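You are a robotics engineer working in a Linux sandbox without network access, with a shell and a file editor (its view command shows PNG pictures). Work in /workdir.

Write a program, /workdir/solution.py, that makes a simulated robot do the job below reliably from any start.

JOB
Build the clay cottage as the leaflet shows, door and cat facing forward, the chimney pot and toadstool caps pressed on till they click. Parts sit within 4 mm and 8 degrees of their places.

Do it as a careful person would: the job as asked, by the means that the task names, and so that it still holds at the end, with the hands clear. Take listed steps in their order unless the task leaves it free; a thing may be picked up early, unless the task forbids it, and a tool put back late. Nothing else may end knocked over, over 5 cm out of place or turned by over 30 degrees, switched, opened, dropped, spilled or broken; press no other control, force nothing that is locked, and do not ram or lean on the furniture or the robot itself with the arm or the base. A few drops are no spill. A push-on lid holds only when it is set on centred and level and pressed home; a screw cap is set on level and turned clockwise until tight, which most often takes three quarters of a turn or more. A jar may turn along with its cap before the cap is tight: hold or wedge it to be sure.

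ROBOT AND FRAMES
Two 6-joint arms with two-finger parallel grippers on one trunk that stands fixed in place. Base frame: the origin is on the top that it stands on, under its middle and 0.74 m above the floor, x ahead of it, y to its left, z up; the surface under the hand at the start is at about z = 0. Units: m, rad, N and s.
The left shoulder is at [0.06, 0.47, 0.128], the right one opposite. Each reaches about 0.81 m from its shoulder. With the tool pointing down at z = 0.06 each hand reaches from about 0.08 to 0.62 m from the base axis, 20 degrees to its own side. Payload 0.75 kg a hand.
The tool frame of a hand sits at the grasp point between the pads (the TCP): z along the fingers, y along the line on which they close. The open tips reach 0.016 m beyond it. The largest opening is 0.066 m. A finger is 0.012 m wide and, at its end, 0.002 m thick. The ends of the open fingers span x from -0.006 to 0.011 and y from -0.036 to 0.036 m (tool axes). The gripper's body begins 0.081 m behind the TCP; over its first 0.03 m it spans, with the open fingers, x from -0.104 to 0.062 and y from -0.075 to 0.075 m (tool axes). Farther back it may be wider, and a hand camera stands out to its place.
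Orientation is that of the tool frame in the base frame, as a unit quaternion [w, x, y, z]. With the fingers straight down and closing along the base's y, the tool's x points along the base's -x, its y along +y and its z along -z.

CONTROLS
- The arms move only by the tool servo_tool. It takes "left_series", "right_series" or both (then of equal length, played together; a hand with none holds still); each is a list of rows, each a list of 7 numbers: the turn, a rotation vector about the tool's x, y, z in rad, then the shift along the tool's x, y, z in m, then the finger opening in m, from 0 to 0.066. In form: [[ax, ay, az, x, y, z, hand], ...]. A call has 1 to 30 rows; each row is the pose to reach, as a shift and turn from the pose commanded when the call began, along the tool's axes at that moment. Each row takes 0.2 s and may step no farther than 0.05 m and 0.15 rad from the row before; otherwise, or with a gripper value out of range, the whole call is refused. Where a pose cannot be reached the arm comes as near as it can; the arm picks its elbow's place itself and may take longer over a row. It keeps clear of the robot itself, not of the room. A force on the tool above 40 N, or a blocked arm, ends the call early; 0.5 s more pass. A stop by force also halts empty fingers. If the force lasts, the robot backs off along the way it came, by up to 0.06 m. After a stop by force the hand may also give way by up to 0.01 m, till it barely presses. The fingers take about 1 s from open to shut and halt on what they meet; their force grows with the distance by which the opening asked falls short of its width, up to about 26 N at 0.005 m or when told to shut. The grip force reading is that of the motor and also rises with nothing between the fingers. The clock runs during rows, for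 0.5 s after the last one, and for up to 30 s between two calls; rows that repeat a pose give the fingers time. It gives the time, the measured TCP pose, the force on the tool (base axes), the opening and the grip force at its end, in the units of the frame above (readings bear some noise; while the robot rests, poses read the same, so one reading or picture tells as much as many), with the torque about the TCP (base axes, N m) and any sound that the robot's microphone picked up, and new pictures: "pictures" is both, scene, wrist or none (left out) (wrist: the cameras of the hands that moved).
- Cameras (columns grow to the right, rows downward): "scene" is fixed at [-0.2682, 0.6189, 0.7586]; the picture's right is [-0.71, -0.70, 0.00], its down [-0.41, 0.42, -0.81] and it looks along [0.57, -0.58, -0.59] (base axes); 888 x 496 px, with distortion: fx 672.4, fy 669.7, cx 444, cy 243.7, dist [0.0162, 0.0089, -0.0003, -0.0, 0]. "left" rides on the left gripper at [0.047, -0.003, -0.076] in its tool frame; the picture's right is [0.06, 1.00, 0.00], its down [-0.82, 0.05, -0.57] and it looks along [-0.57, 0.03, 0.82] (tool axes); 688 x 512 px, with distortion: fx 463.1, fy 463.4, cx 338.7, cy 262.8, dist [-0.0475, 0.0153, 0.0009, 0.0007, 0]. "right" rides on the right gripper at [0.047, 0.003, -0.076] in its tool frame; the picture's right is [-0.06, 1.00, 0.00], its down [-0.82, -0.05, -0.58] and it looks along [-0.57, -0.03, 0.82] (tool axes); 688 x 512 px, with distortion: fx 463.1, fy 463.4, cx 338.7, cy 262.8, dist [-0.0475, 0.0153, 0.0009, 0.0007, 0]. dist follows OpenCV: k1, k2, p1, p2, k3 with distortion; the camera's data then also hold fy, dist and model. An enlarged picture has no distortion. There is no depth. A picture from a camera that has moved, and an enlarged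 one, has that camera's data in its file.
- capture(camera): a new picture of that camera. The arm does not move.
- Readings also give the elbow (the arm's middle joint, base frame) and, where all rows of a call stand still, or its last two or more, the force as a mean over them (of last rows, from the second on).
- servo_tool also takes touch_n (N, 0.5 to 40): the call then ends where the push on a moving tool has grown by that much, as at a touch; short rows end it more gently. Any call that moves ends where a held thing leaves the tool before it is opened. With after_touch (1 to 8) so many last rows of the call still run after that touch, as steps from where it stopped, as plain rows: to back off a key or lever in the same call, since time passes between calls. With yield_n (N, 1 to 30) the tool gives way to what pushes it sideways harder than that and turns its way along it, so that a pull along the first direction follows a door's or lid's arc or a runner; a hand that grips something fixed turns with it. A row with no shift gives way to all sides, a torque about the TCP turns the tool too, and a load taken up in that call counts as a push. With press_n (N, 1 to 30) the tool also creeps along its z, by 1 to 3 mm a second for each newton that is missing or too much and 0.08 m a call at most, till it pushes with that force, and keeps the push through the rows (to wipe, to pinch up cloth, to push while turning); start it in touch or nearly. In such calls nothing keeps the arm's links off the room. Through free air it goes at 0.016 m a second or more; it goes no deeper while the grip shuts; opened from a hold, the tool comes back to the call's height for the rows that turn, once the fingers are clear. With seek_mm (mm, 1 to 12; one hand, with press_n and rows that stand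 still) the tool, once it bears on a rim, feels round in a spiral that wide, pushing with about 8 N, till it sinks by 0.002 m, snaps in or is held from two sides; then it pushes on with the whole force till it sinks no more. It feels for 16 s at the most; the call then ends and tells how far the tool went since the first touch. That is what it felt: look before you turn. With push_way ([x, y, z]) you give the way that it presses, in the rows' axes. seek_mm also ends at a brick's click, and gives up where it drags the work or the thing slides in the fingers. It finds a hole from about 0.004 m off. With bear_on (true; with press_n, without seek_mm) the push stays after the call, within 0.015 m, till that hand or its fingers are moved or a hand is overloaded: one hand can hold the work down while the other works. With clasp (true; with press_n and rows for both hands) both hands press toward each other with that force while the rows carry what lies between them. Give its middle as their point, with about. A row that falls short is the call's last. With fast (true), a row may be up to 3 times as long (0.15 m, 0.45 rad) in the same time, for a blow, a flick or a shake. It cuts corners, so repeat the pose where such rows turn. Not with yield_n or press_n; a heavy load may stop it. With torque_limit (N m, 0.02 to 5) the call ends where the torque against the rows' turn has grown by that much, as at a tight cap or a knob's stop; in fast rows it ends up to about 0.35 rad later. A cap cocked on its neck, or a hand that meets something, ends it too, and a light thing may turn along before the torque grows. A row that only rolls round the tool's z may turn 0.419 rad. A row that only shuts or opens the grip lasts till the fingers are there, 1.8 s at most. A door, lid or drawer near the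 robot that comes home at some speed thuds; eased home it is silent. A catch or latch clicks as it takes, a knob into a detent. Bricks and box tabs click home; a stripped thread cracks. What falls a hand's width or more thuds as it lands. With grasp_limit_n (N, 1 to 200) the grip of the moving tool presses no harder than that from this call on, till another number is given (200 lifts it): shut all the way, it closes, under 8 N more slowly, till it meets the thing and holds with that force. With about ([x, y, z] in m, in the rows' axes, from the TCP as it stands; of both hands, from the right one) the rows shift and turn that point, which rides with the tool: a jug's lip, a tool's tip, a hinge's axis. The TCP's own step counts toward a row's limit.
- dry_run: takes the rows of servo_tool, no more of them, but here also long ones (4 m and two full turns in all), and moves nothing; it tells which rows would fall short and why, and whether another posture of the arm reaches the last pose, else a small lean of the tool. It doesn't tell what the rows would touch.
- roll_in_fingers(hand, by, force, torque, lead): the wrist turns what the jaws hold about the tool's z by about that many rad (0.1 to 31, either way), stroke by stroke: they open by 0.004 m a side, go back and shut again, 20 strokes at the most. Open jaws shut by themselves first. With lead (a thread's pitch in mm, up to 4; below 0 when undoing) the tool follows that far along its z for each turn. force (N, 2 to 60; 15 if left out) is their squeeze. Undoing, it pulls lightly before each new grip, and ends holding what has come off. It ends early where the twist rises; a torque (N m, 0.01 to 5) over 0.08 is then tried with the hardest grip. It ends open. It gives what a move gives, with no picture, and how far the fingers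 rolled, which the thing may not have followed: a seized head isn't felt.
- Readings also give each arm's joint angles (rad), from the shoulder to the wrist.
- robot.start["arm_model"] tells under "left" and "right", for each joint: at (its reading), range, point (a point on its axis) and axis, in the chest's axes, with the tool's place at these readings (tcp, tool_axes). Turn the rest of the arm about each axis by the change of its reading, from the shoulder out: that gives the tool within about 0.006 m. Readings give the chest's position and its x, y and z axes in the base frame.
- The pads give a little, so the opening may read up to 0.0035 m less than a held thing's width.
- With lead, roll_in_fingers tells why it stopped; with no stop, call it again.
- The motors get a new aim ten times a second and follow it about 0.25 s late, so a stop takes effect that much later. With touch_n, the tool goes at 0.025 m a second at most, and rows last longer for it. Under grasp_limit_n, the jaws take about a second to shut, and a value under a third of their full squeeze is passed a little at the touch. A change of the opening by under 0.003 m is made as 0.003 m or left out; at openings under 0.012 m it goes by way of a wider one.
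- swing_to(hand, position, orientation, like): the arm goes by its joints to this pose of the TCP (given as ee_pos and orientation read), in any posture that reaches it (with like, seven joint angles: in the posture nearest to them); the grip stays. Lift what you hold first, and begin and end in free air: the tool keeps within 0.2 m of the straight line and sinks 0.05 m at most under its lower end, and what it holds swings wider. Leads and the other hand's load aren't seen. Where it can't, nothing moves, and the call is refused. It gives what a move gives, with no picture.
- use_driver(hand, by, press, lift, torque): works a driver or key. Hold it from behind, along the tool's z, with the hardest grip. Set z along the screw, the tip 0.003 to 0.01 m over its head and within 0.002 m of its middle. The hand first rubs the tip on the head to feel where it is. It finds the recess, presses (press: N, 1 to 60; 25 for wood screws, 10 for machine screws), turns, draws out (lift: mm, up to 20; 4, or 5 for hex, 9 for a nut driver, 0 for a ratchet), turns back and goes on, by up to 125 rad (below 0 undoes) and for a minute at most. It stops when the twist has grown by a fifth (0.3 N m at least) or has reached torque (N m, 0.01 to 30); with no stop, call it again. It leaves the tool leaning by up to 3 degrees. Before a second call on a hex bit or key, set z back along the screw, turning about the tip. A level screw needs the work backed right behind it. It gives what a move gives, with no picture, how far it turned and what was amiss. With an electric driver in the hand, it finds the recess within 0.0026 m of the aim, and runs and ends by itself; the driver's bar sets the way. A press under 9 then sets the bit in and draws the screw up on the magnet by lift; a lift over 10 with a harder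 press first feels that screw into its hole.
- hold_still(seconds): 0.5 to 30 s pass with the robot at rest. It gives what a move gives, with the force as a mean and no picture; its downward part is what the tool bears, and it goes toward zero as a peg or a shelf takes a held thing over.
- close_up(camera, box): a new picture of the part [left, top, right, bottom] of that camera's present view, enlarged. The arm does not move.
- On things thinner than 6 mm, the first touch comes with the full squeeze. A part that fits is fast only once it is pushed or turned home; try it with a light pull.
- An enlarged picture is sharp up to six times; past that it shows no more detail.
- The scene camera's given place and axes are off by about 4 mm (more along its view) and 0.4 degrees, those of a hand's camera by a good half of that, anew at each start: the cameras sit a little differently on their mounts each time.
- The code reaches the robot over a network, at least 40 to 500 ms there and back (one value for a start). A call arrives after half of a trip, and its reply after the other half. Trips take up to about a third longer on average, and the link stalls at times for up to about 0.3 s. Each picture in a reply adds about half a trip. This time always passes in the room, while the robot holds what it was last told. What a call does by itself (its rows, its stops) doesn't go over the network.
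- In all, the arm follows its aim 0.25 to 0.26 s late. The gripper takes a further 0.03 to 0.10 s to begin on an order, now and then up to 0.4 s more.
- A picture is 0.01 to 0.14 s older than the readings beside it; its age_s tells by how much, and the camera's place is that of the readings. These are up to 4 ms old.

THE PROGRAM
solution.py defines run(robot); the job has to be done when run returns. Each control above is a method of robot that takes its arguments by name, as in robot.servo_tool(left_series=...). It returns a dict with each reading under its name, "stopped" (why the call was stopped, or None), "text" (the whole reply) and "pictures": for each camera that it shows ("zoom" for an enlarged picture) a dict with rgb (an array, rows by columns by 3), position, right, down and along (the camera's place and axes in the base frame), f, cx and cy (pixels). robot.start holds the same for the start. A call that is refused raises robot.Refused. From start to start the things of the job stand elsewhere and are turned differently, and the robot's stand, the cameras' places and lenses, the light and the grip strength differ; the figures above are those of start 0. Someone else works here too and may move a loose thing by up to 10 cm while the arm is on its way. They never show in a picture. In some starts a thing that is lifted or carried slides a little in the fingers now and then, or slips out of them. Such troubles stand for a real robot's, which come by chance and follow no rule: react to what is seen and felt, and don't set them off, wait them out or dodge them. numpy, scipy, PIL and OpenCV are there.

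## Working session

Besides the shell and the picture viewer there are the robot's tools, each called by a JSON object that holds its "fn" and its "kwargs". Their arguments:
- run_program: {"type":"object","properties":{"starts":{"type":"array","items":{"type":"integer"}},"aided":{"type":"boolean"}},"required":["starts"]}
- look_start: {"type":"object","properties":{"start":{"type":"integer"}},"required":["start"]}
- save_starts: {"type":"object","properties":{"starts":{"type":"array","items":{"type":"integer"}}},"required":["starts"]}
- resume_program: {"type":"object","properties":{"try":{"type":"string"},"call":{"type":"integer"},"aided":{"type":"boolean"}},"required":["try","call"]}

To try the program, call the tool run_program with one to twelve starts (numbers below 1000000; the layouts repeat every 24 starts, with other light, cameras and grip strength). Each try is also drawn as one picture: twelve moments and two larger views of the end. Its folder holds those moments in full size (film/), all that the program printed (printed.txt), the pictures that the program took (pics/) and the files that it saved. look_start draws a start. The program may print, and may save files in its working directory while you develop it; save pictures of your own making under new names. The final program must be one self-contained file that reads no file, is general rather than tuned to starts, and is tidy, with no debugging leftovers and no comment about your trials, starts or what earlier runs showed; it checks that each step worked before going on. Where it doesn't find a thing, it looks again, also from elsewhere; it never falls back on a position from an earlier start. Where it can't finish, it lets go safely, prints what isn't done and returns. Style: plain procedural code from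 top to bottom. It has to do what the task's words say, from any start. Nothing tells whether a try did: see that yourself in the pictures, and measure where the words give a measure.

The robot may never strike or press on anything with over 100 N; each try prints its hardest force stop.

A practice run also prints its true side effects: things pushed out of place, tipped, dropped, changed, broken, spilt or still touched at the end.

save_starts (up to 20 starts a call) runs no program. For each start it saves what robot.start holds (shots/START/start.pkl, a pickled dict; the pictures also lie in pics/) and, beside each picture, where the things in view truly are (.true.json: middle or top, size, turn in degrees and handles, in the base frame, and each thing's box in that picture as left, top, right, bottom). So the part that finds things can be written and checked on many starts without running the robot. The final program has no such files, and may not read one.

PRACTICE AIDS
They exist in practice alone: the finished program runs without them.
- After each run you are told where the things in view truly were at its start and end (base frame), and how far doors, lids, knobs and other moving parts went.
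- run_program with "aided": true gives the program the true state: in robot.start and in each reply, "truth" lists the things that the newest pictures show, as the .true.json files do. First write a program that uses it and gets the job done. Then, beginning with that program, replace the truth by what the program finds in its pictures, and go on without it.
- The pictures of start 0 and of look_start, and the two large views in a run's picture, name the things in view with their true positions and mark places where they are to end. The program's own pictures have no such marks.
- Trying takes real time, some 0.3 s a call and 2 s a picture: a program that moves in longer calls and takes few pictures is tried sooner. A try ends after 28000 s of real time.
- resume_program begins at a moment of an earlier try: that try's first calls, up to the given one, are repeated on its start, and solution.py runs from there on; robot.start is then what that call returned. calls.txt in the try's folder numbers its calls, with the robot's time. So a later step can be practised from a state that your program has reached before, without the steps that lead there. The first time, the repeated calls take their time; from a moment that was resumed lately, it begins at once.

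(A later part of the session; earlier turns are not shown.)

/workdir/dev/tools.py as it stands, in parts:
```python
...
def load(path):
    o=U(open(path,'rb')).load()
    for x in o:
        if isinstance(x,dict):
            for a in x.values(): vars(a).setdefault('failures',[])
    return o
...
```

{"fn": "run_program", "kwargs": {"starts": [90,91,92,95,96,97,98,99,100,109,117,118]}}

```text
start 90: the program ran to its end; ended at 152 s after 90 calls; force stops 0; side effects: none; picture: runs/039_start90/film.png
truly, at the start (base frame, m): cottage lawn middle [0.242, -0.224, 0.008], turned 7.0 degrees; battery tea light middle [0.29, -0.088, 0.018], turned -15.0 degrees; blue door wall middle [0.265, 0.004, 0.039], turned 0.0 degrees; window wall middle [0.265, 0.039, 0.039], turned 0.0 degrees; window wall middle [0.265, 0.073, 0.039], turned 0.0 degrees; window wall middle [0.265, 0.107, 0.039], turned 0.0 degrees; corner log middle [0.246, -0.346, 0.039], turned -90.0 degrees; corner log middle [0.246, -0.39, 0.039], turned -90.0 degrees; corner log middle [0.294, -0.346, 0.039], turned -90.0 degrees; corner log middle [0.294, -0.39, 0.039], turned -90.0 degrees; cottage roof middle [0.408, 0.013, 0.028], turned -86.0 degrees; toadstool stem middle [0.44, -0.302, 0.023], turned 8.0 degrees; toadstool stem middle [0.194, -0.466, 0.023], turned 15.0 degrees; picket fence middle [0.265, 0.175, 0.024], turned 0.0 degrees; picket fence middle [0.265, 0.141, 0.024], turned 0.0 degrees; cat figure middle [0.445, -0.508, 0.026], turned -80.0 degrees
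truly, at the end (base frame, m): cottage lawn middle [0.242, -0.224, 0.008], turned 7.0 degrees; battery tea light middle [0.29, -0.088, 0.018], turned -15.0 degrees; blue door wall middle [0.265, 0.004, 0.039], turned 0.0 degrees; window wall middle [0.265, 0.039, 0.039], turned 0.0 degrees; window wall middle [0.265, 0.073, 0.039], turned 0.0 degrees; window wall middle [0.265, 0.107, 0.039], turned 0.0 degrees; corner log middle [0.246, -0.346, 0.039], turned -90.0 degrees; corner log middle [0.246, -0.39, 0.039], turned -90.0 degrees; corner log middle [0.294, -0.346, 0.039], turned -90.0 degrees; corner log middle [0.294, -0.39, 0.039], turned -90.0 degrees; cottage roof middle [0.408, 0.013, 0.028], turned -86.0 degrees; toadstool stem middle [0.44, -0.302, 0.023], turned 8.0 degrees; toadstool stem middle [0.194, -0.466, 0.023], turned 15.0 degrees; picket fence middle [0.265, 0.175, 0.024], turned 0.0 degrees; picket fence middle [0.265, 0.141, 0.024], turned 0.0 degrees; cat figure middle [0.445, -0.508, 0.026], turned -80.0 degrees
Stopping, because not found: stem
Not done: door, wall, wall, wall, fence, fence, log, log, log, log, roof, cap, cap, cat, pot, light, stem, stem

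start 91: the program ran to its end; ended at 1208 s after 753 calls; force stops 0; side effects: none; picture: runs/039_start91/film.png
truly, at the start (base frame, m): cottage lawn middle [0.241, -0.121, 0.008], turned -86.0 degrees; battery tea light middle [0.395, 0.002, 0.018], turned 65.0 degrees; blue door wall middle [0.215, 0.054, 0.039], turned 0.0 degrees; window wall middle [0.215, 0.089, 0.039], turned 0.0 degrees; window wall middle [0.215, 0.123, 0.039], turned 0.0 degrees; window wall middle [0.215, 0.157, 0.039], turned 0.0 degrees; corner log middle [0.196, -0.296, 0.039], turned -90.0 degrees; corner log middle [0.196, -0.34, 0.039], turned -90.0 degrees; corner log middle [0.244, -0.296, 0.039], turned -90.0 degrees; corner log middle [0.244, -0.34, 0.039], turned -90.0 degrees; cottage roof middle [0.479, 0.24, 0.028], turned 43.0 degrees; toadstool stem middle [0.128, -0.184, 0.023], turned 177.0 degrees; toadstool stem middle [0.131, -0.361, 0.023], turned 19.0 degrees; picket fence middle [0.215, 0.225, 0.024], turned 0.0 degrees; picket fence middle [0.215, 0.191, 0.024], turned 0.0 degrees; cat figure middle [0.423, -0.172, 0.026], turned 122.0 degrees
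truly, at the end (base frame, m): cottage lawn middle [0.241, -0.121, 0.008], turned -86.0 degrees; battery tea light middle [0.255, -0.095, 0.023], turned -110.0 degrees; blue door wall middle [0.218, -0.097, 0.039], turned -86.0 degrees; window wall middle [0.291, -0.093, 0.039], turned -86.0 degrees; window wall middle [0.252, -0.059, 0.039], turned 4.0 degrees; window wall middle [0.257, -0.131, 0.039], turned 4.0 degrees; corner log middle [0.289, -0.057, 0.039], turned -41.0 degrees; corner log middle [0.217, -0.061, 0.039], turned -131.0 degrees; corner log middle [0.222, -0.133, 0.039], turned -116.0 degrees; cottage roof middle [0.255, -0.094, 0.094], turned -86.0 degrees; picket fence middle [0.18, -0.14, 0.024], turned -87.0 degrees; picket fence middle [0.175, -0.058, 0.024], turned -87.0 degrees; cat figure middle [0.195, -0.192, 0.031], turned -86.0 degrees; chimney pot middle [0.287, -0.128, 0.12], turned -71.0 degrees; toadstool cap middle [0.25, -0.193, 0.052], turned 21.0 degrees; button box middle [0.275, -0.651, 0.014], turned -85.0 degrees
The cottage is built.

start 92: the program ran to its end; ended at 1232 s after 698 calls; force stops 0; side effects: none; picture: runs/039_start92/film.png
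truly, at the start (base frame, m): cottage lawn middle [0.266, -0.171, 0.008], turned -89.0 degrees; battery tea light middle [0.102, -0.162, 0.018], turned 154.0 degrees; blue door wall middle [0.215, 0.004, 0.039], turned 0.0 degrees; window wall middle [0.215, 0.039, 0.039], turned 0.0 degrees; window wall middle [0.215, 0.073, 0.039], turned 0.0 degrees; window wall middle [0.215, 0.107, 0.039], turned 0.0 degrees; corner log middle [0.196, -0.346, 0.039], turned -90.0 degrees; corner log middle [0.196, -0.39, 0.039], turned -90.0 degrees; corner log middle [0.244, -0.346, 0.039], turned -90.0 degrees; corner log middle [0.244, -0.39, 0.039], turned -90.0 degrees; cottage roof middle [0.333, 0.087, 0.028], turned 168.0 degrees; toadstool stem middle [0.385, -0.248, 0.023], turned 79.0 degrees; toadstool stem middle [0.134, -0.046, 0.023], turned 119.0 degrees; picket fence middle [0.215, 0.175, 0.024], turned 0.0 degrees; picket fence middle [0.215, 0.141, 0.024], turned 0.0 degrees; cat figure middle [0.324, -0.489, 0.026], turned 137.0 degrees
truly, at the end (base frame, m): cottage lawn middle [0.266, -0.171, 0.008], turned -89.0 degrees; blue door wall middle [0.243, -0.147, 0.039], turned -89.0 degrees; window wall middle [0.28, -0.11, 0.039], turned 1.0 degrees; corner log middle [0.316, -0.109, 0.039], turned -44.0 degrees; corner log middle [0.244, -0.111, 0.039], turned -134.0 degrees; corner log middle [0.245, -0.182, 0.039], turned -118.0 degrees; cottage roof middle [0.279, -0.145, 0.094], turned -89.0 degrees; toadstool stem middle [0.272, -0.243, 0.028], turned 85.0 degrees; toadstool stem middle [0.317, -0.23, 0.028], turned -134.0 degrees; picket fence middle [0.204, -0.188, 0.024], turned -89.0 degrees; picket fence middle [0.203, -0.106, 0.024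], turned -89.0 degrees; cat figure middle [0.217, -0.24, 0.031], turned -89.0 degrees; chimney pot middle [0.31, -0.181, 0.12], turned -70.0 degrees; toadstool cap middle [0.272, -0.243, 0.052], turned -137.0 degrees; toadstool cap middle [0.317, -0.23, 0.052], turned 102.0 degrees; orange t-shirt middle [0.288, 0.535, 0.022], its own corners (two of the hem, then the upper outer ends) [[0.338, 0.558, 0.003], [0.284, 0.529, 0.002], [0.256, 0.597, 0.001], [0.332, 0.42, 0.002]], the middle of its top edge [0.243, 0.5, 0.002], 22% lying open
The cottage is built.

start 95: the program ran to its end; ended at 1237 s after 797 calls; force stops 0; side effects: none; picture: runs/039_start95/film.png
truly, at the start (base frame, m): cottage lawn middle [0.311, -0.096, 0.008], turned -63.0 degrees; battery tea light middle [0.398, 0.242, 0.018], turned 164.0 degrees; blue door wall middle [0.215, 0.054, 0.039], turned 0.0 degrees; window wall middle [0.215, 0.089, 0.039], turned 0.0 degrees; window wall middle [0.215, 0.123, 0.039], turned 0.0 degrees; window wall middle [0.215, 0.157, 0.039], turned 0.0 degrees; corner log middle [0.196, -0.296, 0.039], turned -90.0 degrees; corner log middle [0.196, -0.34, 0.039], turned -90.0 degrees; corner log middle [0.244, -0.296, 0.039], turned -90.0 degrees; corner log middle [0.244, -0.34, 0.039], turned -90.0 degrees; cottage roof middle [0.363, 0.106, 0.028], turned 11.0 degrees; toadstool stem middle [0.041, -0.307, 0.023], turned 170.0 degrees; toadstool stem middle [0.167, -0.203, 0.023], turned 140.0 degrees; picket fence middle [0.215, 0.225, 0.024], turned 0.0 degrees; picket fence middle [0.215, 0.191, 0.024], turned 0.0 degrees; cat figure middle [0.436, -0.451, 0.026], turned -179.0 degrees
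truly, at the end (base frame, m): cottage lawn middle [0.311, -0.096, 0.008], turned -63.0 degrees; battery tea light middle [0.313, -0.066, 0.023], turned 48.0 degrees; blue door wall middle [0.28, -0.084, 0.039], turned -63.0 degrees; window wall middle [0.297, -0.034, 0.039], turned 26.0 degrees; corner log middle [0.329, -0.019, 0.039], turned -34.0 degrees; corner log middle [0.265, -0.05, 0.039], turned -108.0 degrees; cottage roof middle [0.312, -0.067, 0.094], turned -64.0 degrees; picket fence middle [0.262, -0.138, 0.024], turned -64.0 degrees; picket fence middle [0.226, -0.065, 0.024], turned -63.0 degrees; cat figure middle [0.296, -0.179, 0.031], turned -63.0 degrees; chimney pot middle [0.355, -0.086, 0.12], turned -48.0 degrees; toadstool cap middle [0.347, -0.158, 0.052], turned -137.0 degrees; orange t-shirt middle [0.288, 0.585, 0.022], its own corners (two of the hem, then the upper outer ends) [[0.338, 0.609, 0.003], [0.284, 0.579, 0.002], [0.255, 0.647, 0.001], [0.332, 0.47, 0.002]], the middle of its top edge [0.243, 0.55, 0.002], 22% lying open; button box middle [0.275, -0.651, 0.014], turned -85.0 degrees; magnet box middle [0.18, -0.651, 0.015], turned -94.0 degrees; address label middle [0.42, -0.706, 0.075], turned -90.0 degrees
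The cottage is built.

start 96: the program ran to its end; ended at 1098 s after 699 calls; force stops 0; side effects: none; picture: runs/039_start96/film.png
truly, at the start (base frame, m): cottage lawn middle [0.162, -0.131, 0.008], turned 13.0 degrees; battery tea light middle [0.14, 0.02, 0.018], turned 72.0 degrees; blue door wall middle [0.215, 0.004, 0.039], turned 0.0 degrees; window wall middle [0.215, 0.039, 0.039], turned 0.0 degrees; window wall middle [0.215, 0.073, 0.039], turned 0.0 degrees; window wall middle [0.215, 0.107, 0.039], turned 0.0 degrees; corner log middle [0.196, -0.346, 0.039], turned -90.0 degrees; corner log middle [0.196, -0.39, 0.039], turned -90.0 degrees; corner log middle [0.244, -0.346, 0.039], turned -90.0 degrees; corner log middle [0.244, -0.39, 0.039], turned -90.0 degrees; cottage roof middle [0.383, 0.071, 0.028], turned -69.0 degrees; toadstool stem middle [0.392, -0.391, 0.023], turned 164.0 degrees; toadstool stem middle [0.221, -0.26, 0.023], turned 39.0 degrees; picket fence middle [0.215, 0.175, 0.024], turned 0.0 degrees; picket fence middle [0.215, 0.141, 0.024], turned 0.0 degrees; cat figure middle [0.329, -0.238, 0.026], turned 105.0 degrees
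truly, at the end (base frame, m): cottage lawn middle [0.162, -0.131, 0.008], turned 13.0 degrees; window wall middle [0.126, -0.087, 0.039], turned 13.0 degrees; window wall middle [0.169, -0.114, 0.039], turned -77.0 degrees; corner log middle [0.091, -0.095, 0.039], turned -2.0 degrees; corner log middle [0.161, -0.079, 0.039], turned -48.0 degrees; corner log middle [0.178, -0.149, 0.039], turned -122.0 degrees; cottage roof middle [0.135, -0.124, 0.094], turned 13.0 degrees; toadstool stem middle [0.209, -0.069, 0.028], turned -102.0 degrees; toadstool stem middle [0.231, -0.112, 0.028], turned 62.0 degrees; picket fence middle [0.112, -0.207, 0.024], turned 13.0 degrees; cat figure middle [0.24, -0.165, 0.031], turned 13.0 degrees; chimney pot middle [0.163, -0.086, 0.12], turned 59.0 degrees; toadstool cap middle [0.209, -0.069, 0.052], turned -102.0 degrees; toadstool cap middle [0.231, -0.112, 0.052], turned -168.0 degrees; orange t-shirt middle [0.288, 0.535, 0.022], its own corners (two of the hem, then the upper outer ends) [[0.338, 0.559, 0.003], [0.284, 0.529, 0.002], [0.256, 0.597, 0.001], [0.332, 0.42, 0.002]], the middle of its top edge [0.243, 0.5, 0.002], 22% lying open; button box middle [0.275, -0.701, 0.014], turned -85.0 degrees
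The cottage is built.

start 97: the program ran to its end; ended at 1223 s after 735 calls; force stops 0; side effects: none; picture: runs/039_start97/film.png
truly, at the start (base frame, m): cottage lawn middle [0.335, -0.113, 0.008], turned -101.0 degrees; battery tea light middle [0.099, 0.131, 0.018], turned 47.0 degrees; blue door wall middle [0.215, 0.054, 0.039], turned 0.0 degrees; window wall middle [0.215, 0.089, 0.039], turned 0.0 degrees; window wall middle [0.215, 0.123, 0.039], turned 0.0 degrees; window wall middle [0.215, 0.157, 0.039], turned 0.0 degrees; corner log middle [0.196, -0.296, 0.039], turned -90.0 degrees; corner log middle [0.196, -0.34, 0.039], turned -90.0 degrees; corner log middle [0.244, -0.296, 0.039], turned -90.0 degrees; corner log middle [0.244, -0.34, 0.039], turned -90.0 degrees; cottage roof middle [0.35, 0.252, 0.028], turned 146.0 degrees; toadstool stem middle [0.329, -0.249, 0.023], turned 116.0 degrees; toadstool stem middle [0.255, -0.444, 0.023], turned -103.0 degrees; picket fence middle [0.215, 0.225, 0.024], turned 0.0 degrees; picket fence middle [0.215, 0.191, 0.024], turned 0.0 degrees; cat figure middle [0.021, -0.147, 0.026], turned 128.0 degrees
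truly, at the end (base frame, m): cottage lawn middle [0.335, -0.113, 0.008], turned -101.0 degrees; blue door wall middle [0.318, -0.084, 0.039], turned -101.0 degrees; window wall middle [0.361, -0.055, 0.039], turned -11.0 degrees; corner log middle [0.396, -0.063, 0.039], turned -25.0 degrees; corner log middle [0.325, -0.049, 0.039], turned -146.0 degrees; corner log middle [0.312, -0.119, 0.039], turned -131.0 degrees; cottage roof middle [0.354, -0.091, 0.094], turned -101.0 degrees; toadstool stem middle [0.325, -0.184, 0.028], turned -105.0 degrees; picket fence middle [0.271, -0.116, 0.024], turned 79.0 degrees; picket fence middle [0.287, -0.036, 0.024], turned -101.0 degrees; cat figure middle [0.272, -0.17, 0.031], turned -100.0 degrees; chimney pot middle [0.377, -0.132, 0.12], turned -71.0 degrees; toadstool cap middle [0.325, -0.184, 0.052], turned 111.0 degrees; toadstool cap middle [0.372, -0.181, 0.052], turned 86.0 degrees; button box middle [0.275, -0.651, 0.014], turned -85.0 degrees; magnet box middle [0.18, -0.651, 0.015], turned -94.0 degrees
Trying again, because the fence may have slid in the fingers
The cottage is built.

start 98: the program ran to its end; ended at 1476 s after 762 calls; force stops 0; side effects: none; picture: runs/039_start98/film.png
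truly, at the start (base frame, m): cottage lawn middle [0.267, -0.117, 0.008], turned -86.0 degrees; battery tea light middle [0.349, 0.201, 0.018], turned 86.0 degrees; blue door wall middle [0.215, 0.054, 0.039], turned 0.0 degrees; window wall middle [0.215, 0.089, 0.039], turned 0.0 degrees; window wall middle [0.215, 0.123, 0.039], turned 0.0 degrees; window wall middle [0.215, 0.157, 0.039], turned 0.0 degrees; corner log middle [0.196, -0.296, 0.039], turned -90.0 degrees; corner log middle [0.196, -0.34, 0.039], turned -90.0 degrees; corner log middle [0.244, -0.296, 0.039], turned -90.0 degrees; corner log middle [0.244, -0.34, 0.039], turned -90.0 degrees; cottage roof middle [0.355, 0.062, 0.028], turned -78.0 degrees; toadstool stem middle [-0.01, -0.246, 0.023], turned 115.0 degrees; toadstool stem middle [0.406, -0.224, 0.023], turned -111.0 degrees; picket fence middle [0.215, 0.225, 0.024], turned 0.0 degrees; picket fence middle [0.215, 0.191, 0.024], turned 0.0 degrees; cat figure middle [0.331, -0.32, 0.026], turned -19.0 degrees
truly, at the end (base frame, m): cottage lawn middle [0.266, -0.117, 0.008], turned -86.0 degrees; blue door wall middle [0.242, -0.093, 0.039], turned -86.0 degrees; window wall middle [0.277, -0.055, 0.039], turned 4.0 degrees; corner log middle [0.313, -0.053, 0.039], turned -41.0 degrees; corner log middle [0.241, -0.058, 0.039], turned -131.0 degrees; corner log middle [0.246, -0.13, 0.039], turned -116.0 degrees; cottage roof middle [0.279, -0.091, 0.094], turned -87.0 degrees; toadstool stem middle [0.275, -0.189, 0.028], turned 166.0 degrees; picket fence middle [0.205, -0.137, 0.024], turned -86.0 degrees; picket fence middle [0.201, -0.055, 0.024], turned -86.0 degrees; cat figure middle [0.22, -0.188, 0.031], turned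 -86.0 degrees; chimney pot middle [0.311, -0.126, 0.12], turned 74.0 degrees; toadstool cap middle [0.275, -0.189, 0.052], turned -45.0 degrees; orange t-shirt middle [0.288, 0.585, 0.022], its own corners (two of the hem, then the upper outer ends) [[0.338, 0.608, 0.003], [0.284, 0.579, 0.002], [0.256, 0.647, 0.001], [0.332, 0.47, 0.002]], the middle of its top edge [0.243, 0.55, 0.002], 22% lying open; button box middle [0.275, -0.651, 0.014], turned -85.0 degrees; magnet box middle [0.18, -0.651, 0.015], turned -94.0 degrees
Trying again, because the wall may have slid in the fingers
Trying again, because the fence may have slid in the fingers
The cottage is built.

start 99: the program ran to its end; ended at 1389 s after 702 calls; force stops 0; side effects: none; picture: runs/039_start99/film.png
truly, at the start (base frame, m): cottage lawn middle [0.295, -0.11, 0.008], turned -7.0 degrees; battery tea light middle [0.424, 0.264, 0.018], turned 67.0 degrees; blue door wall middle [0.265, 0.054, 0.039], turned 0.0 degrees; window wall middle [0.265, 0.089, 0.039], turned 0.0 degrees; window wall middle [0.265, 0.123, 0.039], turned 0.0 degrees; window wall middle [0.265, 0.157, 0.039], turned 0.0 degrees; corner log middle [0.246, -0.296, 0.039], turned -90.0 degrees; corner log middle [0.246, -0.34, 0.039], turned -90.0 degrees; corner log middle [0.294, -0.296, 0.039], turned -90.0 degrees; corner log middle [0.294, -0.34, 0.039], turned -90.0 degrees; cottage roof middle [0.38, 0.072, 0.028], turned -100.0 degrees; toadstool stem middle [0.355, -0.256, 0.023], turned -140.0 degrees; picket fence middle [0.265, 0.225, 0.024], turned 0.0 degrees; picket fence middle [0.265, 0.191, 0.024], turned 0.0 degrees; cat figure middle [0.061, -0.252, 0.026], turned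 -126.0 degrees; chimney pot middle [0.18, 0.03, 0.009], turned 137.0 degrees
truly, at the end (base frame, m): cottage lawn middle [0.295, -0.11, 0.008], turned -7.0 degrees; battery tea light middle [0.272, -0.092, 0.023], turned 23.0 degrees; blue door wall middle [0.267, -0.128, 0.039], turned -7.0 degrees; window wall middle [0.276, -0.056, 0.039], turned -8.0 degrees; window wall middle [0.308, -0.096, 0.039], turned -97.0 degrees; corner log middle [0.24, -0.052, 0.039], turned -53.0 degrees; corner log middle [0.312, -0.061, 0.039], turned -83.0 degrees; cottage roof middle [0.271, -0.091, 0.094], turned -7.0 degrees; toadstool stem middle [0.36, -0.067, 0.028], turned 9.0 degrees; toadstool stem middle [0.366, -0.115, 0.028], turned -109.0 degrees; picket fence middle [0.302, -0.173, 0.024], turned -8.0 degrees; picket fence middle [0.221, -0.163, 0.024], turned -7.0 degrees; cat figure middle [0.356, -0.168, 0.031], turned -7.0 degrees; chimney pot middle [0.311, -0.066, 0.12], turned 65.0 degrees; toadstool cap middle [0.366, -0.115, 0.052], turned -10.0 degrees; toadstool cap middle [0.36, -0.067, 0.052], turned 10.0 degrees
The cottage is built.

start 100: the program ran to its end; ended at 1249 s after 790 calls; force stops 0; side effects: none; picture: runs/039_start100/film.png
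truly, at the start (base frame, m): cottage lawn middle [0.31, -0.127, 0.008], turned -74.0 degrees; battery tea light middle [0.032, 0.167, 0.018], turned 60.0 degrees; blue door wall middle [0.215, 0.054, 0.039], turned 0.0 degrees; window wall middle [0.215, 0.089, 0.039], turned 0.0 degrees; window wall middle [0.215, 0.123, 0.039], turned 0.0 degrees; window wall middle [0.215, 0.157, 0.039], turned 0.0 degrees; corner log middle [0.196, -0.296, 0.039], turned -90.0 degrees; corner log middle [0.196, -0.34, 0.039], turned -90.0 degrees; corner log middle [0.244, -0.296, 0.039], turned -90.0 degrees; corner log middle [0.244, -0.34, 0.039], turned -90.0 degrees; cottage roof middle [0.472, 0.22, 0.028], turned 151.0 degrees; toadstool stem middle [0.354, -0.412, 0.023], turned -175.0 degrees; toadstool stem middle [0.381, -0.276, 0.023], turned 43.0 degrees; picket fence middle [0.215, 0.225, 0.024], turned 0.0 degrees; picket fence middle [0.215, 0.191, 0.024], turned 0.0 degrees; cat figure middle [0.164, -0.187, 0.026], turned -27.0 degrees
truly, at the end (base frame, m): cottage lawn middle [0.31, -0.127, 0.008], turned -74.0 degrees; battery tea light middle [0.317, -0.099, 0.023], turned 34.0 degrees; blue door wall middle [0.282, -0.109, 0.039], turned -74.0 degrees; window wall middle [0.308, -0.064, 0.039], turned 16.0 degrees; window wall middle [0.327, -0.133, 0.039], turned 16.0 degrees; corner log middle [0.342, -0.055, 0.039], turned -29.0 degrees; corner log middle [0.273, -0.075, 0.039], turned -119.0 degrees; corner log middle [0.293, -0.144, 0.039], turned -134.0 degrees; cottage roof middle [0.317, -0.099, 0.094], turned -74.0 degrees; picket fence middle [0.255, -0.16, 0.024], turned -74.0 degrees; picket fence middle [0.232, -0.081, 0.024], turned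 -74.0 degrees; cat figure middle [0.28, -0.206, 0.031], turned -74.0 degrees; chimney pot middle [0.356, -0.126, 0.12], turned -74.0 degrees; toadstool cap middle [0.333, -0.196, 0.052], turned -142.0 degrees; orange t-shirt middle [0.288, 0.585, 0.022], its own corners (two of the hem, then the upper outer ends) [[0.338, 0.608, 0.003], [0.284, 0.579, 0.002], [0.256, 0.647, 0.001], [0.332, 0.47, 0.002]], the middle of its top edge [0.243, 0.55, 0.002], 22% lying open; button box middle [0.275, -0.651, 0.014], turned -85.0 degrees
Trying again, because the pot may have slid in the fingers
The cottage is built.

start 109: the program ran to its end; ended at 1274 s after 778 calls; force stops 0; side effects: none; picture: runs/039_start109/film.png
truly, at the start (base frame, m): cottage lawn middle [0.365, -0.159, 0.008], turned 43.0 degrees; battery tea light middle [0.385, 0.146, 0.018], turned 100.0 degrees; blue door wall middle [0.265, 0.004, 0.039], turned 0.0 degrees; window wall middle [0.265, 0.039, 0.039], turned 0.0 degrees; window wall middle [0.265, 0.073, 0.039], turned 0.0 degrees; window wall middle [0.265, 0.107, 0.039], turned 0.0 degrees; corner log middle [0.246, -0.346, 0.039], turned -90.0 degrees; corner log middle [0.246, -0.39, 0.039], turned -90.0 degrees; corner log middle [0.294, -0.346, 0.039], turned -90.0 degrees; corner log middle [0.294, -0.39, 0.039], turned -90.0 degrees; cottage roof middle [0.525, 0.26, 0.028], turned -135.0 degrees; toadstool stem middle [0.348, -0.406, 0.023], turned -86.0 degrees; toadstool stem middle [0.417, -0.337, 0.023], turned 18.0 degrees; picket fence middle [0.265, 0.175, 0.024], turned 0.0 degrees; picket fence middle [0.265, 0.141, 0.024], turned 0.0 degrees; cat figure middle [0.294, -0.517, 0.026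], turned -112.0 degrees
truly, at the end (base frame, m): cottage lawn middle [0.365, -0.159, 0.008], turned 43.0 degrees; battery tea light middle [0.337, -0.166, 0.023], turned 70.0 degrees; blue door wall middle [0.362, -0.193, 0.039], turned 43.0 degrees; window wall middle [0.311, -0.139, 0.039], turned 43.0 degrees; window wall middle [0.31, -0.19, 0.039], turned 133.0 degrees; window wall middle [0.362, -0.141, 0.039], turned 133.0 degrees; corner log middle [0.285, -0.164, 0.039], turned -60.0 degrees; corner log middle [0.335, -0.217, 0.039], turned -107.0 degrees; corner log middle [0.337, -0.114, 0.039], turned -34.0 degrees; corner log middle [0.387, -0.166, 0.039], turned -170.0 degrees; cottage roof middle [0.337, -0.167, 0.094], turned 42.0 degrees; toadstool stem middle [0.414, -0.107, 0.028], turned 107.0 degrees; toadstool stem middle [0.374, -0.082, 0.028], turned -32.0 degrees; picket fence middle [0.419, -0.194, 0.024], turned 43.0 degrees; picket fence middle [0.359, -0.25, 0.024], turned 43.0 degrees; cat figure middle [0.448, -0.149, 0.031], turned 43.0 degrees
The cottage is built.

start 117: the program ran to its end; ended at 377 s after 147 calls; force stops 0; side effects: cot light broken; picture: runs/039_start117/film.png
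truly, at the start (base frame, m): cottage lawn middle [0.188, -0.143, 0.008], turned 104.0 degrees; battery tea light middle [0.229, 0.251, 0.018], turned -87.0 degrees; blue door wall middle [0.265, 0.004, 0.039], turned 0.0 degrees; window wall middle [0.265, 0.039, 0.039], turned 0.0 degrees; window wall middle [0.265, 0.073, 0.039], turned 0.0 degrees; window wall middle [0.265, 0.107, 0.039], turned 0.0 degrees; corner log middle [0.246, -0.346, 0.039], turned -90.0 degrees; corner log middle [0.246, -0.39, 0.039], turned -90.0 degrees; corner log middle [0.294, -0.346, 0.039], turned -90.0 degrees; corner log middle [0.294, -0.39, 0.039], turned -90.0 degrees; cottage roof middle [0.538, 0.144, 0.028], turned 179.0 degrees; toadstool stem middle [0.368, -0.366, 0.023], turned 172.0 degrees; toadstool stem middle [0.419, -0.471, 0.023], turned 179.0 degrees; picket fence middle [0.265, 0.175, 0.024], turned 0.0 degrees; picket fence middle [0.265, 0.141, 0.024], turned 0.0 degrees; cat figure middle [0.167, -0.393, 0.026], turned 67.0 degrees
truly, at the end (base frame, m): cottage lawn middle [0.188, -0.143, 0.008], turned 104.0 degrees; battery tea light middle [0.276, 0.232, 0.018], turned -76.0 degrees; blue door wall middle [0.265, 0.004, 0.039], turned 0.0 degrees; window wall middle [0.265, 0.039, 0.039], turned 0.0 degrees; window wall middle [0.265, 0.073, 0.039], turned 0.0 degrees; window wall middle [0.265, 0.107, 0.039], turned 0.0 degrees; corner log middle [0.246, -0.346, 0.039], turned -90.0 degrees; corner log middle [0.246, -0.39, 0.039], turned -90.0 degrees; corner log middle [0.294, -0.346, 0.039], turned -90.0 degrees; corner log middle [0.294, -0.39, 0.039], turned -90.0 degrees; cottage roof middle [0.538, 0.144, 0.028], turned 179.0 degrees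; toadstool stem middle [0.368, -0.366, 0.023], turned 172.0 degrees; toadstool stem middle [0.419, -0.471, 0.023], turned 179.0 degrees; picket fence middle [0.265, 0.175, 0.024], turned 0.0 degrees; picket fence middle [0.265, 0.141, 0.024], turned 0.0 degrees; cat figure middle [0.167, -0.393, 0.026], turned 67.0 degrees
Trying again, because the light is not where it was
Trying again, because the light has left the fingers
Trying again, because the fingers have missed the light
Trying again, because the fingers have missed the light
Trying again, because the fingers have missed the light
Trying again, because the fingers have missed the light
Stopping, because the fingers have missed the light
Not done: door, wall, wall, wall, fence, fence, log, log, log, log, roof, cap, cap, cat, pot, light, stem, stem

start 118: the program ran to its end; ended at 1315 s after 795 calls; force stops 0; side effects: none; picture: runs/039_start118/film.png
truly, at the start (base frame, m): cottage lawn middle [0.147, -0.13, 0.008], turned -92.0 degrees; battery tea light middle [0.096, 0.041, 0.018], turned 139.0 degrees; blue door wall middle [0.215, 0.054, 0.039], turned 0.0 degrees; window wall middle [0.215, 0.089, 0.039], turned 0.0 degrees; window wall middle [0.215, 0.123, 0.039], turned 0.0 degrees; window wall middle [0.215, 0.157, 0.039], turned 0.0 degrees; corner log middle [0.196, -0.296, 0.039], turned -90.0 degrees; corner log middle [0.196, -0.34, 0.039], turned -90.0 degrees; corner log middle [0.244, -0.296, 0.039], turned -90.0 degrees; corner log middle [0.244, -0.34, 0.039], turned -90.0 degrees; cottage roof middle [0.342, 0.278, 0.028], turned 104.0 degrees; toadstool stem middle [0.355, -0.255, 0.023], turned 73.0 degrees; toadstool stem middle [0.398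, -0.405, 0.023], turned -26.0 degrees; picket fence middle [0.215, 0.225, 0.024], turned 0.0 degrees; picket fence middle [0.215, 0.191, 0.024], turned 0.0 degrees; cat figure middle [0.404, -0.274, 0.026], turned 65.0 degrees
truly, at the end (base frame, m): cottage lawn middle [0.147, -0.129, 0.008], turned -92.0 degrees; cottage roof middle [0.163, -0.105, 0.094], turned -92.0 degrees; picket fence middle [0.085, -0.143, 0.024], turned 88.0 degrees; picket fence middle [0.088, -0.061, 0.024], turned 88.0 degrees; cat figure middle [0.094, -0.196, 0.031], turned -92.0 degrees; chimney pot middle [0.192, -0.142, 0.12], turned -123.0 degrees; orange t-shirt middle [0.288, 0.585, 0.022], its own corners (two of the hem, then the upper outer ends) [[0.338, 0.608, 0.003], [0.284, 0.579, 0.002], [0.256, 0.647, 0.001], [0.332, 0.47, 0.002]], the middle of its top edge [0.243, 0.55, 0.002], 22% lying open; button box middle [0.275, -0.651, 0.014], turned -85.0 degrees; magnet box middle [0.18, -0.651, 0.015], turned -94.0 degrees; address label middle [0.42, -0.706, 0.075], turned -90.0 degrees; label feeder middle [0.446, -0.706, 0.038], turned -90.0 degrees; brooch box middle [0.275, -0.761, 0.012], turned -92.0 degrees; earring box middle [0.18, -0.756, 0.013], turned -87.0 degrees
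Trying again, because the pot is not where it was
The cottage is built.
```

```bash
cd /workdir; cat dev/surv.py; ls runs/039_start90 runs/039_start90/pics | head -30; cut -c1-210 runs/039_start117/calls.txt | sed -n 28,90p
```

```text
"""Replays the survey of recorded runs: python3 dev/surv.py RUN_startS ..."""
import os; os.environ['OMP_NUM_THREADS']=os.environ['OPENBLAS_NUM_THREADS']='1'
import sys; sys.path.insert(0,'/workdir/dev')
from tools import *
cv2.setNumThreads(1)
def pic(path):
    p=json.load(open(path[:-4]+'.json')); p['rgb']=cv2.imread(path)[:,:,::-1].copy(); return p
class Replay:
    Refused=KeyError
    def __init__(s,run):
        s.d='/workdir/runs/'+run; s.calls=pickle.load(open(s.d+'/calls.pkl','rb')); s.k=0
        s.pics=sorted(glob.glob(s.d+'/pics/*.png'),key=lambda f:int(os.path.basename(f).split('_')[0]))[3:]
        s.start=dict(pickle.load(open('/workdir/shots/%d/start.pkl'%(int(run.split('start')[1])%24),'rb')))
        s.start['pictures']={k:pic(s.d+'/pics/000_%s.png'%k) for k in('left','right','scene')}
        st=s.start
        for side in ('left','right'):   # the readings at the start, from the picture's pose and the first mount
            pass
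    def __getattr__(s,n):
        def g(**k):
            name,_,r=s.calls[s.k]; s.k+=1
            if name!=n or s.k>30: raise Trouble('replay ends')
            r=dict(r)
            if k.get('pictures'): f=s.pics.pop(0); r['pictures']={f.split('_')[-1][:-4]:pic(f)}
            return r
        return g
def replay(run):
    R=Replay(run); arms,_=load(sorted(glob.glob(R.d+'/st/*.pkl'),key=lambda f:int(os.path.basename(f)[:-4]))[0])
    b=Record(robot=R,arms={s:new_arm(s,R.start) for s in SHOULDER},things=[],clicks=0)
    for s,a in b.arms.items():
        ref=pickle.load(open('/workdir/shots/0/start.pkl','rb')); a.mount=new_arm(s,ref).mount
    note(b,R.start)
    try: C.survey(b)
    except Trouble as e: print(e)
    return b
if __name__=='__main__':
    for run in sys.argv[1:]:
        t0=time.time(); b=replay(run)
        print(run,'%.0fs'%(time.time()-t0),[(t.name,mm(middle_of(t))[:2].round().tolist(),round(heading(t.local))) for t in b.things if t.holder is None],flush=True)
runs/039_start90:
calls.txt
film
film.png
pics
printed.txt
solution.py

runs/039_start90/pics:
000_left.json
000_left.png
000_right.json
000_right.png
000_scene.json
000_scene.png
002_left.json
002_left.png
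004_left.json
004_left.png
007_left.json
007_left.png
009_left.json
009_left.png
012_left.json
012_left.png
015_right.json
015_right.png
018_right.json
018_right.png
020_right.json
28 33.1 s swing_to
29 33.9 s servo_tool
30 35.5 s swing_to
31 67.3 s swing_to
32 68.0 s servo_tool
33 70.3 s servo_tool
34 71.8 s swing_to
35 72.5 s servo_tool
36 74.4 s swing_to
37 75.1 s servo_tool
38 76.7 s swing_to
39 77.5 s servo_tool
40 79.9 s swing_to
41 80.6 s servo_tool
42 107.6 s swing_to
43 108.4 s servo_tool
44 109.6 s servo_tool
45 110.8 s servo_tool
46 112.3 s servo_tool
47 114.1 s servo_tool
48 115.1 s servo_tool
49 116.4 s servo_tool
50 117.8 s servo_tool
51 118.5 s servo_tool
52 120.0 s servo_tool
53 122.1 s servo_tool
54 123.7 s servo_tool
55 125.2 s swing_to
56 126.0 s servo_tool
57 127.8 s swing_to
58 128.5 s servo_tool
59 130.1 s swing_to
60 130.9 s servo_tool
61 133.3 s swing_to
62 134.0 s servo_tool
63 161.8 s swing_to
64 162.6 s servo_tool
65 163.7 s servo_tool
66 164.8 s servo_tool
67 166.4 s servo_tool
68 168.2 s servo_tool
69 169.3 s servo_tool
70 170.7 s servo_tool
71 172.8 s servo_tool
72 174.4 s servo_tool
73 176.0 s swing_to
74 176.8 s servo_tool
75 178.5 s swing_to
76 179.2 s servo_tool
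77 180.8 s swing_to
78 181.6 s servo_tool
79 184.0 s swing_to
80 184.7 s servo_tool
81 210.5 s swing_to
82 211.3 s servo_tool
83 212.3 s servo_tool
84 213.5 s servo_tool
85 215.1 s servo_tool
86 216.8 s servo_tool
87 218.0 s servo_tool
88 219.8 s servo_tool
89 221.9 s servo_tool
90 223.5 s servo_tool
```

View /workdir/runs/039_start117/film.png

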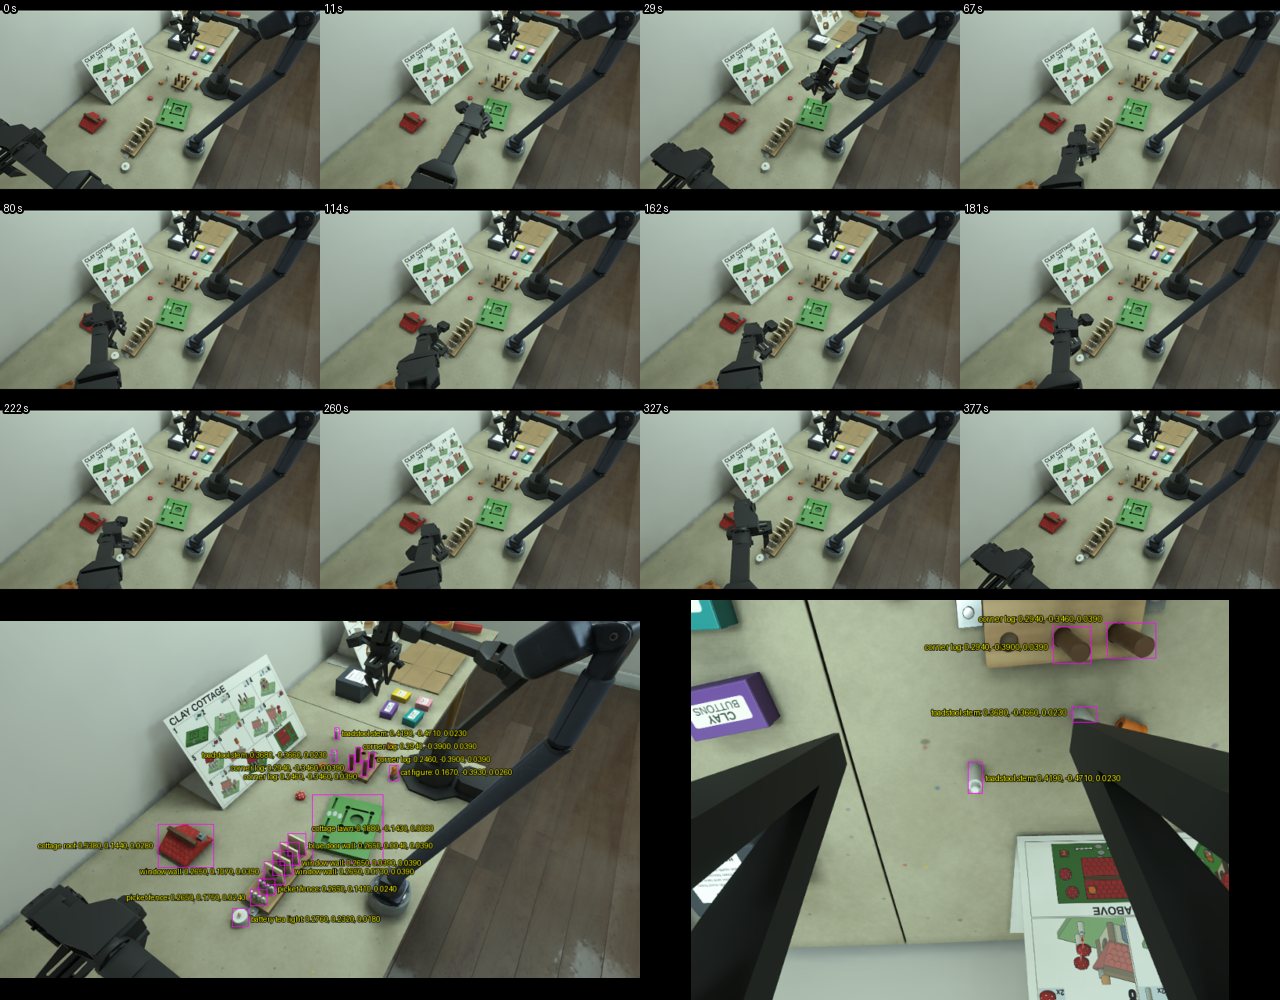

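```bash
cd /workdir; cat > solution.py <<'EOF'
def run(robot):
    s=robot.start
    print({k:v for k,v in s.items() if k.startswith('left_') and 'joint' not in k}, s.get('heard'))
    for k in range(3):
        r=robot.hold_still(seconds=0.5)
        print(r['left_grip_width'], r['left_gripper_force'], r['left_wrist_force'], r.get('heard'))
EOF
python3 - <<'EOF'
import pickle,glob,os,re
import numpy as np
# grip force and width after each shut on the tea light, and on all parts, in logged runs
rows=[]
for d in sorted(glob.glob('/workdir/runs/03[3-8]_start*')):
    if not os.path.exists(d+'/calls.pkl') or '036' in d or '037' in d: continue
    calls=pickle.load(open(d+'/calls.pkl','rb')); got={}
    for n,k,r in calls:
        for side in ('left','right'):
            s=k.get(side+'_series')
            if s and s[-1][6]==0 and 'clock' in r and 0.031<r[side+'_grip_width']<0.039:
                got.setdefault(side,[]).append((r[side+'_grip_width'],r[side+'_gripper_force']))
    for side,g in got.items():
        g=np.array(g); rows.append((np.median(g[:,1]),g[:,1].max(),g[:,0].min()*1e3,os.path.basename(d),side))
for r in sorted(rows): print('%.1f max %.1f  wmin %.1f %s %s'%r)
EOF
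```

```text
23.9 max 24.4  wmin 36.0 034_start66 right
24.9 max 25.5  wmin 36.0 035_start93 right
25.1 max 25.5  wmin 35.7 034_start70 right
25.2 max 25.3  wmin 36.0 035_start93 left
25.9 max 26.4  wmin 36.0 038_start80 right
26.0 max 26.2  wmin 36.0 038_start80 left
26.0 max 26.7  wmin 35.8 034_start68 right
27.0 max 27.7  wmin 35.8 034_start71 left
27.8 max 28.2  wmin 35.6 034_start69 right
28.1 max 28.4  wmin 35.6 034_start69 left
28.9 max 29.3  wmin 36.0 038_start83 left
29.0 max 29.7  wmin 35.7 033_start56 left
29.0 max 29.8  wmin 35.7 033_start56 right
29.0 max 29.8  wmin 35.7 038_start83 right
29.3 max 29.5  wmin 35.2 034_start64 left
29.9 max 30.5  wmin 35.9 035_start94 right
29.9 max 30.2  wmin 35.8 034_start65 right
30.0 max 30.4  wmin 36.0 033_start63 left
30.0 max 30.6  wmin 35.8 034_start65 left
30.7 max 31.1  wmin 35.9 035_start74 left
30.9 max 31.2  wmin 35.0 033_start62 left
31.0 max 31.3  wmin 35.7 033_start61 left
31.0 max 31.6  wmin 34.7 034_start64 right
31.2 max 31.6  wmin 35.8 033_start61 right
31.9 max 32.2  wmin 35.8 038_start79 left
32.0 max 32.3  wmin 35.6 038_start87 left
32.1 max 32.5  wmin 35.8 035_start76 left
32.1 max 32.6  wmin 35.8 035_start76 right
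32.6 max 33.2  wmin 35.7 038_start78 right
32.7 max 33.2  wmin 35.8 038_start77 left
32.8 max 33.1  wmin 35.9 033_start59 right
32.8 max 33.3  wmin 35.8 038_start81 right
32.8 max 33.2  wmin 35.9 035_start72 right
32.9 max 33.2  wmin 35.8 033_start60 left
32.9 max 33.3  wmin 35.7 035_start85 left
32.9 max 33.4  wmin 35.9 038_start82 left
32.9 max 33.5  wmin 35.8 038_start89 left
32.9 max 33.6  wmin 35.9 035_start73 right
32.9 max 33.8  wmin 35.6 038_start82 right
33.0 max 33.5  wmin 33.8 035_start75 right
33.0 max 33.6  wmin 35.7 038_start88 right
33.0 max 33.3  wmin 35.7 034_start67 left
33.0 max 33.3  wmin 35.8 035_start85 right
33.0 max 33.4  wmin 34.2 035_start75 left
33.0 max 33.4  wmin 35.7 038_start86 left
33.0 max 33.5  wmin 35.7 038_start84 left
33.0 max 33.5  wmin 35.8 033_start58 left
33.0 max 33.6  wmin 35.6 038_start77 right
33.0 max 33.6  wmin 35.8 033_start58 right
33.1 max 33.3  wmin 35.7 033_start59 left
33.1 max 33.6  wmin 35.8 033_start57 right
33.1 max 33.6  wmin 36.0 038_start88 left
33.1 max 33.7  wmin 35.9 038_start86 right
33.2 max 33.5  wmin 34.3 033_start62 right
33.2 max 33.5  wmin 35.8 038_start89 right
```

{"fn": "resume_program", "kwargs": {"try": "039_start117", "call": 49}}

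```text
start 117: the program ran to its end; ended at 120 s after 3 calls; force stops 0; side effects: cot light is still touched; picture: runs/040_start117/film.png
truly, at the start (base frame, m): cottage lawn middle [0.188, -0.143, 0.008], turned 104.0 degrees; battery tea light middle [0.229, 0.251, 0.018], turned -87.0 degrees; blue door wall middle [0.265, 0.004, 0.039], turned 0.0 degrees; window wall middle [0.265, 0.039, 0.039], turned 0.0 degrees; window wall middle [0.265, 0.073, 0.039], turned 0.0 degrees; window wall middle [0.265, 0.107, 0.039], turned 0.0 degrees; corner log middle [0.246, -0.346, 0.039], turned -90.0 degrees; corner log middle [0.246, -0.39, 0.039], turned -90.0 degrees; corner log middle [0.294, -0.346, 0.039], turned -90.0 degrees; corner log middle [0.294, -0.39, 0.039], turned -90.0 degrees; cottage roof middle [0.538, 0.144, 0.028], turned 179.0 degrees; toadstool stem middle [0.368, -0.366, 0.023], turned 172.0 degrees; toadstool stem middle [0.419, -0.471, 0.023], turned 179.0 degrees; picket fence middle [0.265, 0.175, 0.024], turned 0.0 degrees; picket fence middle [0.265, 0.141, 0.024], turned 0.0 degrees; cat figure middle [0.167, -0.393, 0.026], turned 67.0 degrees
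truly, at the end (base frame, m): cottage lawn middle [0.188, -0.143, 0.008], turned 104.0 degrees; blue door wall middle [0.265, 0.004, 0.039], turned 0.0 degrees; window wall middle [0.265, 0.039, 0.039], turned 0.0 degrees; window wall middle [0.265, 0.073, 0.039], turned 0.0 degrees; window wall middle [0.265, 0.107, 0.039], turned 0.0 degrees; corner log middle [0.246, -0.346, 0.039], turned -90.0 degrees; corner log middle [0.246, -0.39, 0.039], turned -90.0 degrees; corner log middle [0.294, -0.346, 0.039], turned -90.0 degrees; corner log middle [0.294, -0.39, 0.039], turned -90.0 degrees; cottage roof middle [0.538, 0.144, 0.028], turned 179.0 degrees; toadstool stem middle [0.368, -0.366, 0.023], turned 172.0 degrees; toadstool stem middle [0.419, -0.471, 0.023], turned 179.0 degrees; picket fence middle [0.265, 0.175, 0.024], turned 0.0 degrees; picket fence middle [0.265, 0.141, 0.024], turned 0.0 degrees; cat figure middle [0.167, -0.393, 0.026], turned 67.0 degrees; chimney pot middle [0.385, -0.318, 0.009], turned -116.0 degrees
{'left_ee_pos': [0.3043, 0.2313, 0.0369], 'left_orientation': [0.004, 0.702, 0.713, 0.003], 'left_wrist_force': [0.3, -0.1, -3.7], 'left_mean force': [0.03, 0.19, -4.8], 'left_moment': [-0.07, -0.11, -0.01], 'left_grip_width': 0.0331, 'left_gripper_force': 32.9, 'left_elbow': [0.1312, 0.3999, 0.4171]} None
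0.0331 32.8 [-0.4, 0.0, -3.5] None
0.0331 32.7 [1.2, 0.0, -3.7] None
0.0331 33.0 [0.5, -0.2, -4.0] None
```

```bash
cd /workdir; ls runs/039_start117/pics | grep png | tr '\n' ' '; python3 - <<'EOF'
import cv2,glob,numpy as np,os
fs=sorted(glob.glob('/workdir/runs/039_start117/pics/*_left.png'))[6:]
ims=[]
for f in fs[:16]:
    im=cv2.resize(cv2.imread(f),None,fx=.55,fy=.55,interpolation=cv2.INTER_AREA); cv2.putText(im,os.path.basename(f),(5,270),0,.6,(0,255,255),2); ims.append(im)
while len(ims)%4: ims.append(ims[0]*0)
cv2.imwrite('/workdir/v/a.png',np.vstack([np.hstack(ims[i:i+4]) for i in range(0,len(ims),4)]))
EOF
```

```text
000_left.png 000_right.png 000_scene.png 002_left.png 004_left.png 007_left.png 009_left.png 011_left.png 015_right.png 018_right.png 020_right.png 022_right.png 025_right.png 027_right.png 030_right.png 032_right.png 034_right.png 039_left.png 042_left.png 045_left.png 047_left.png 050_left.png 053_left.png 062_left.png 068_left.png 070_left.png 073_left.png 075_left.png 078_left.png 089_left.png 091_left.png 094_left.png 096_left.png 099_left.png 110_left.png 112_left.png 114_left.png 116_left.png 120_left.png 131_left.png 133_left.png 135_left.png 137_left.png 140_left.png 153_left.png 155_left.png 157_left.png 159_left.png 162_left.png 
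```

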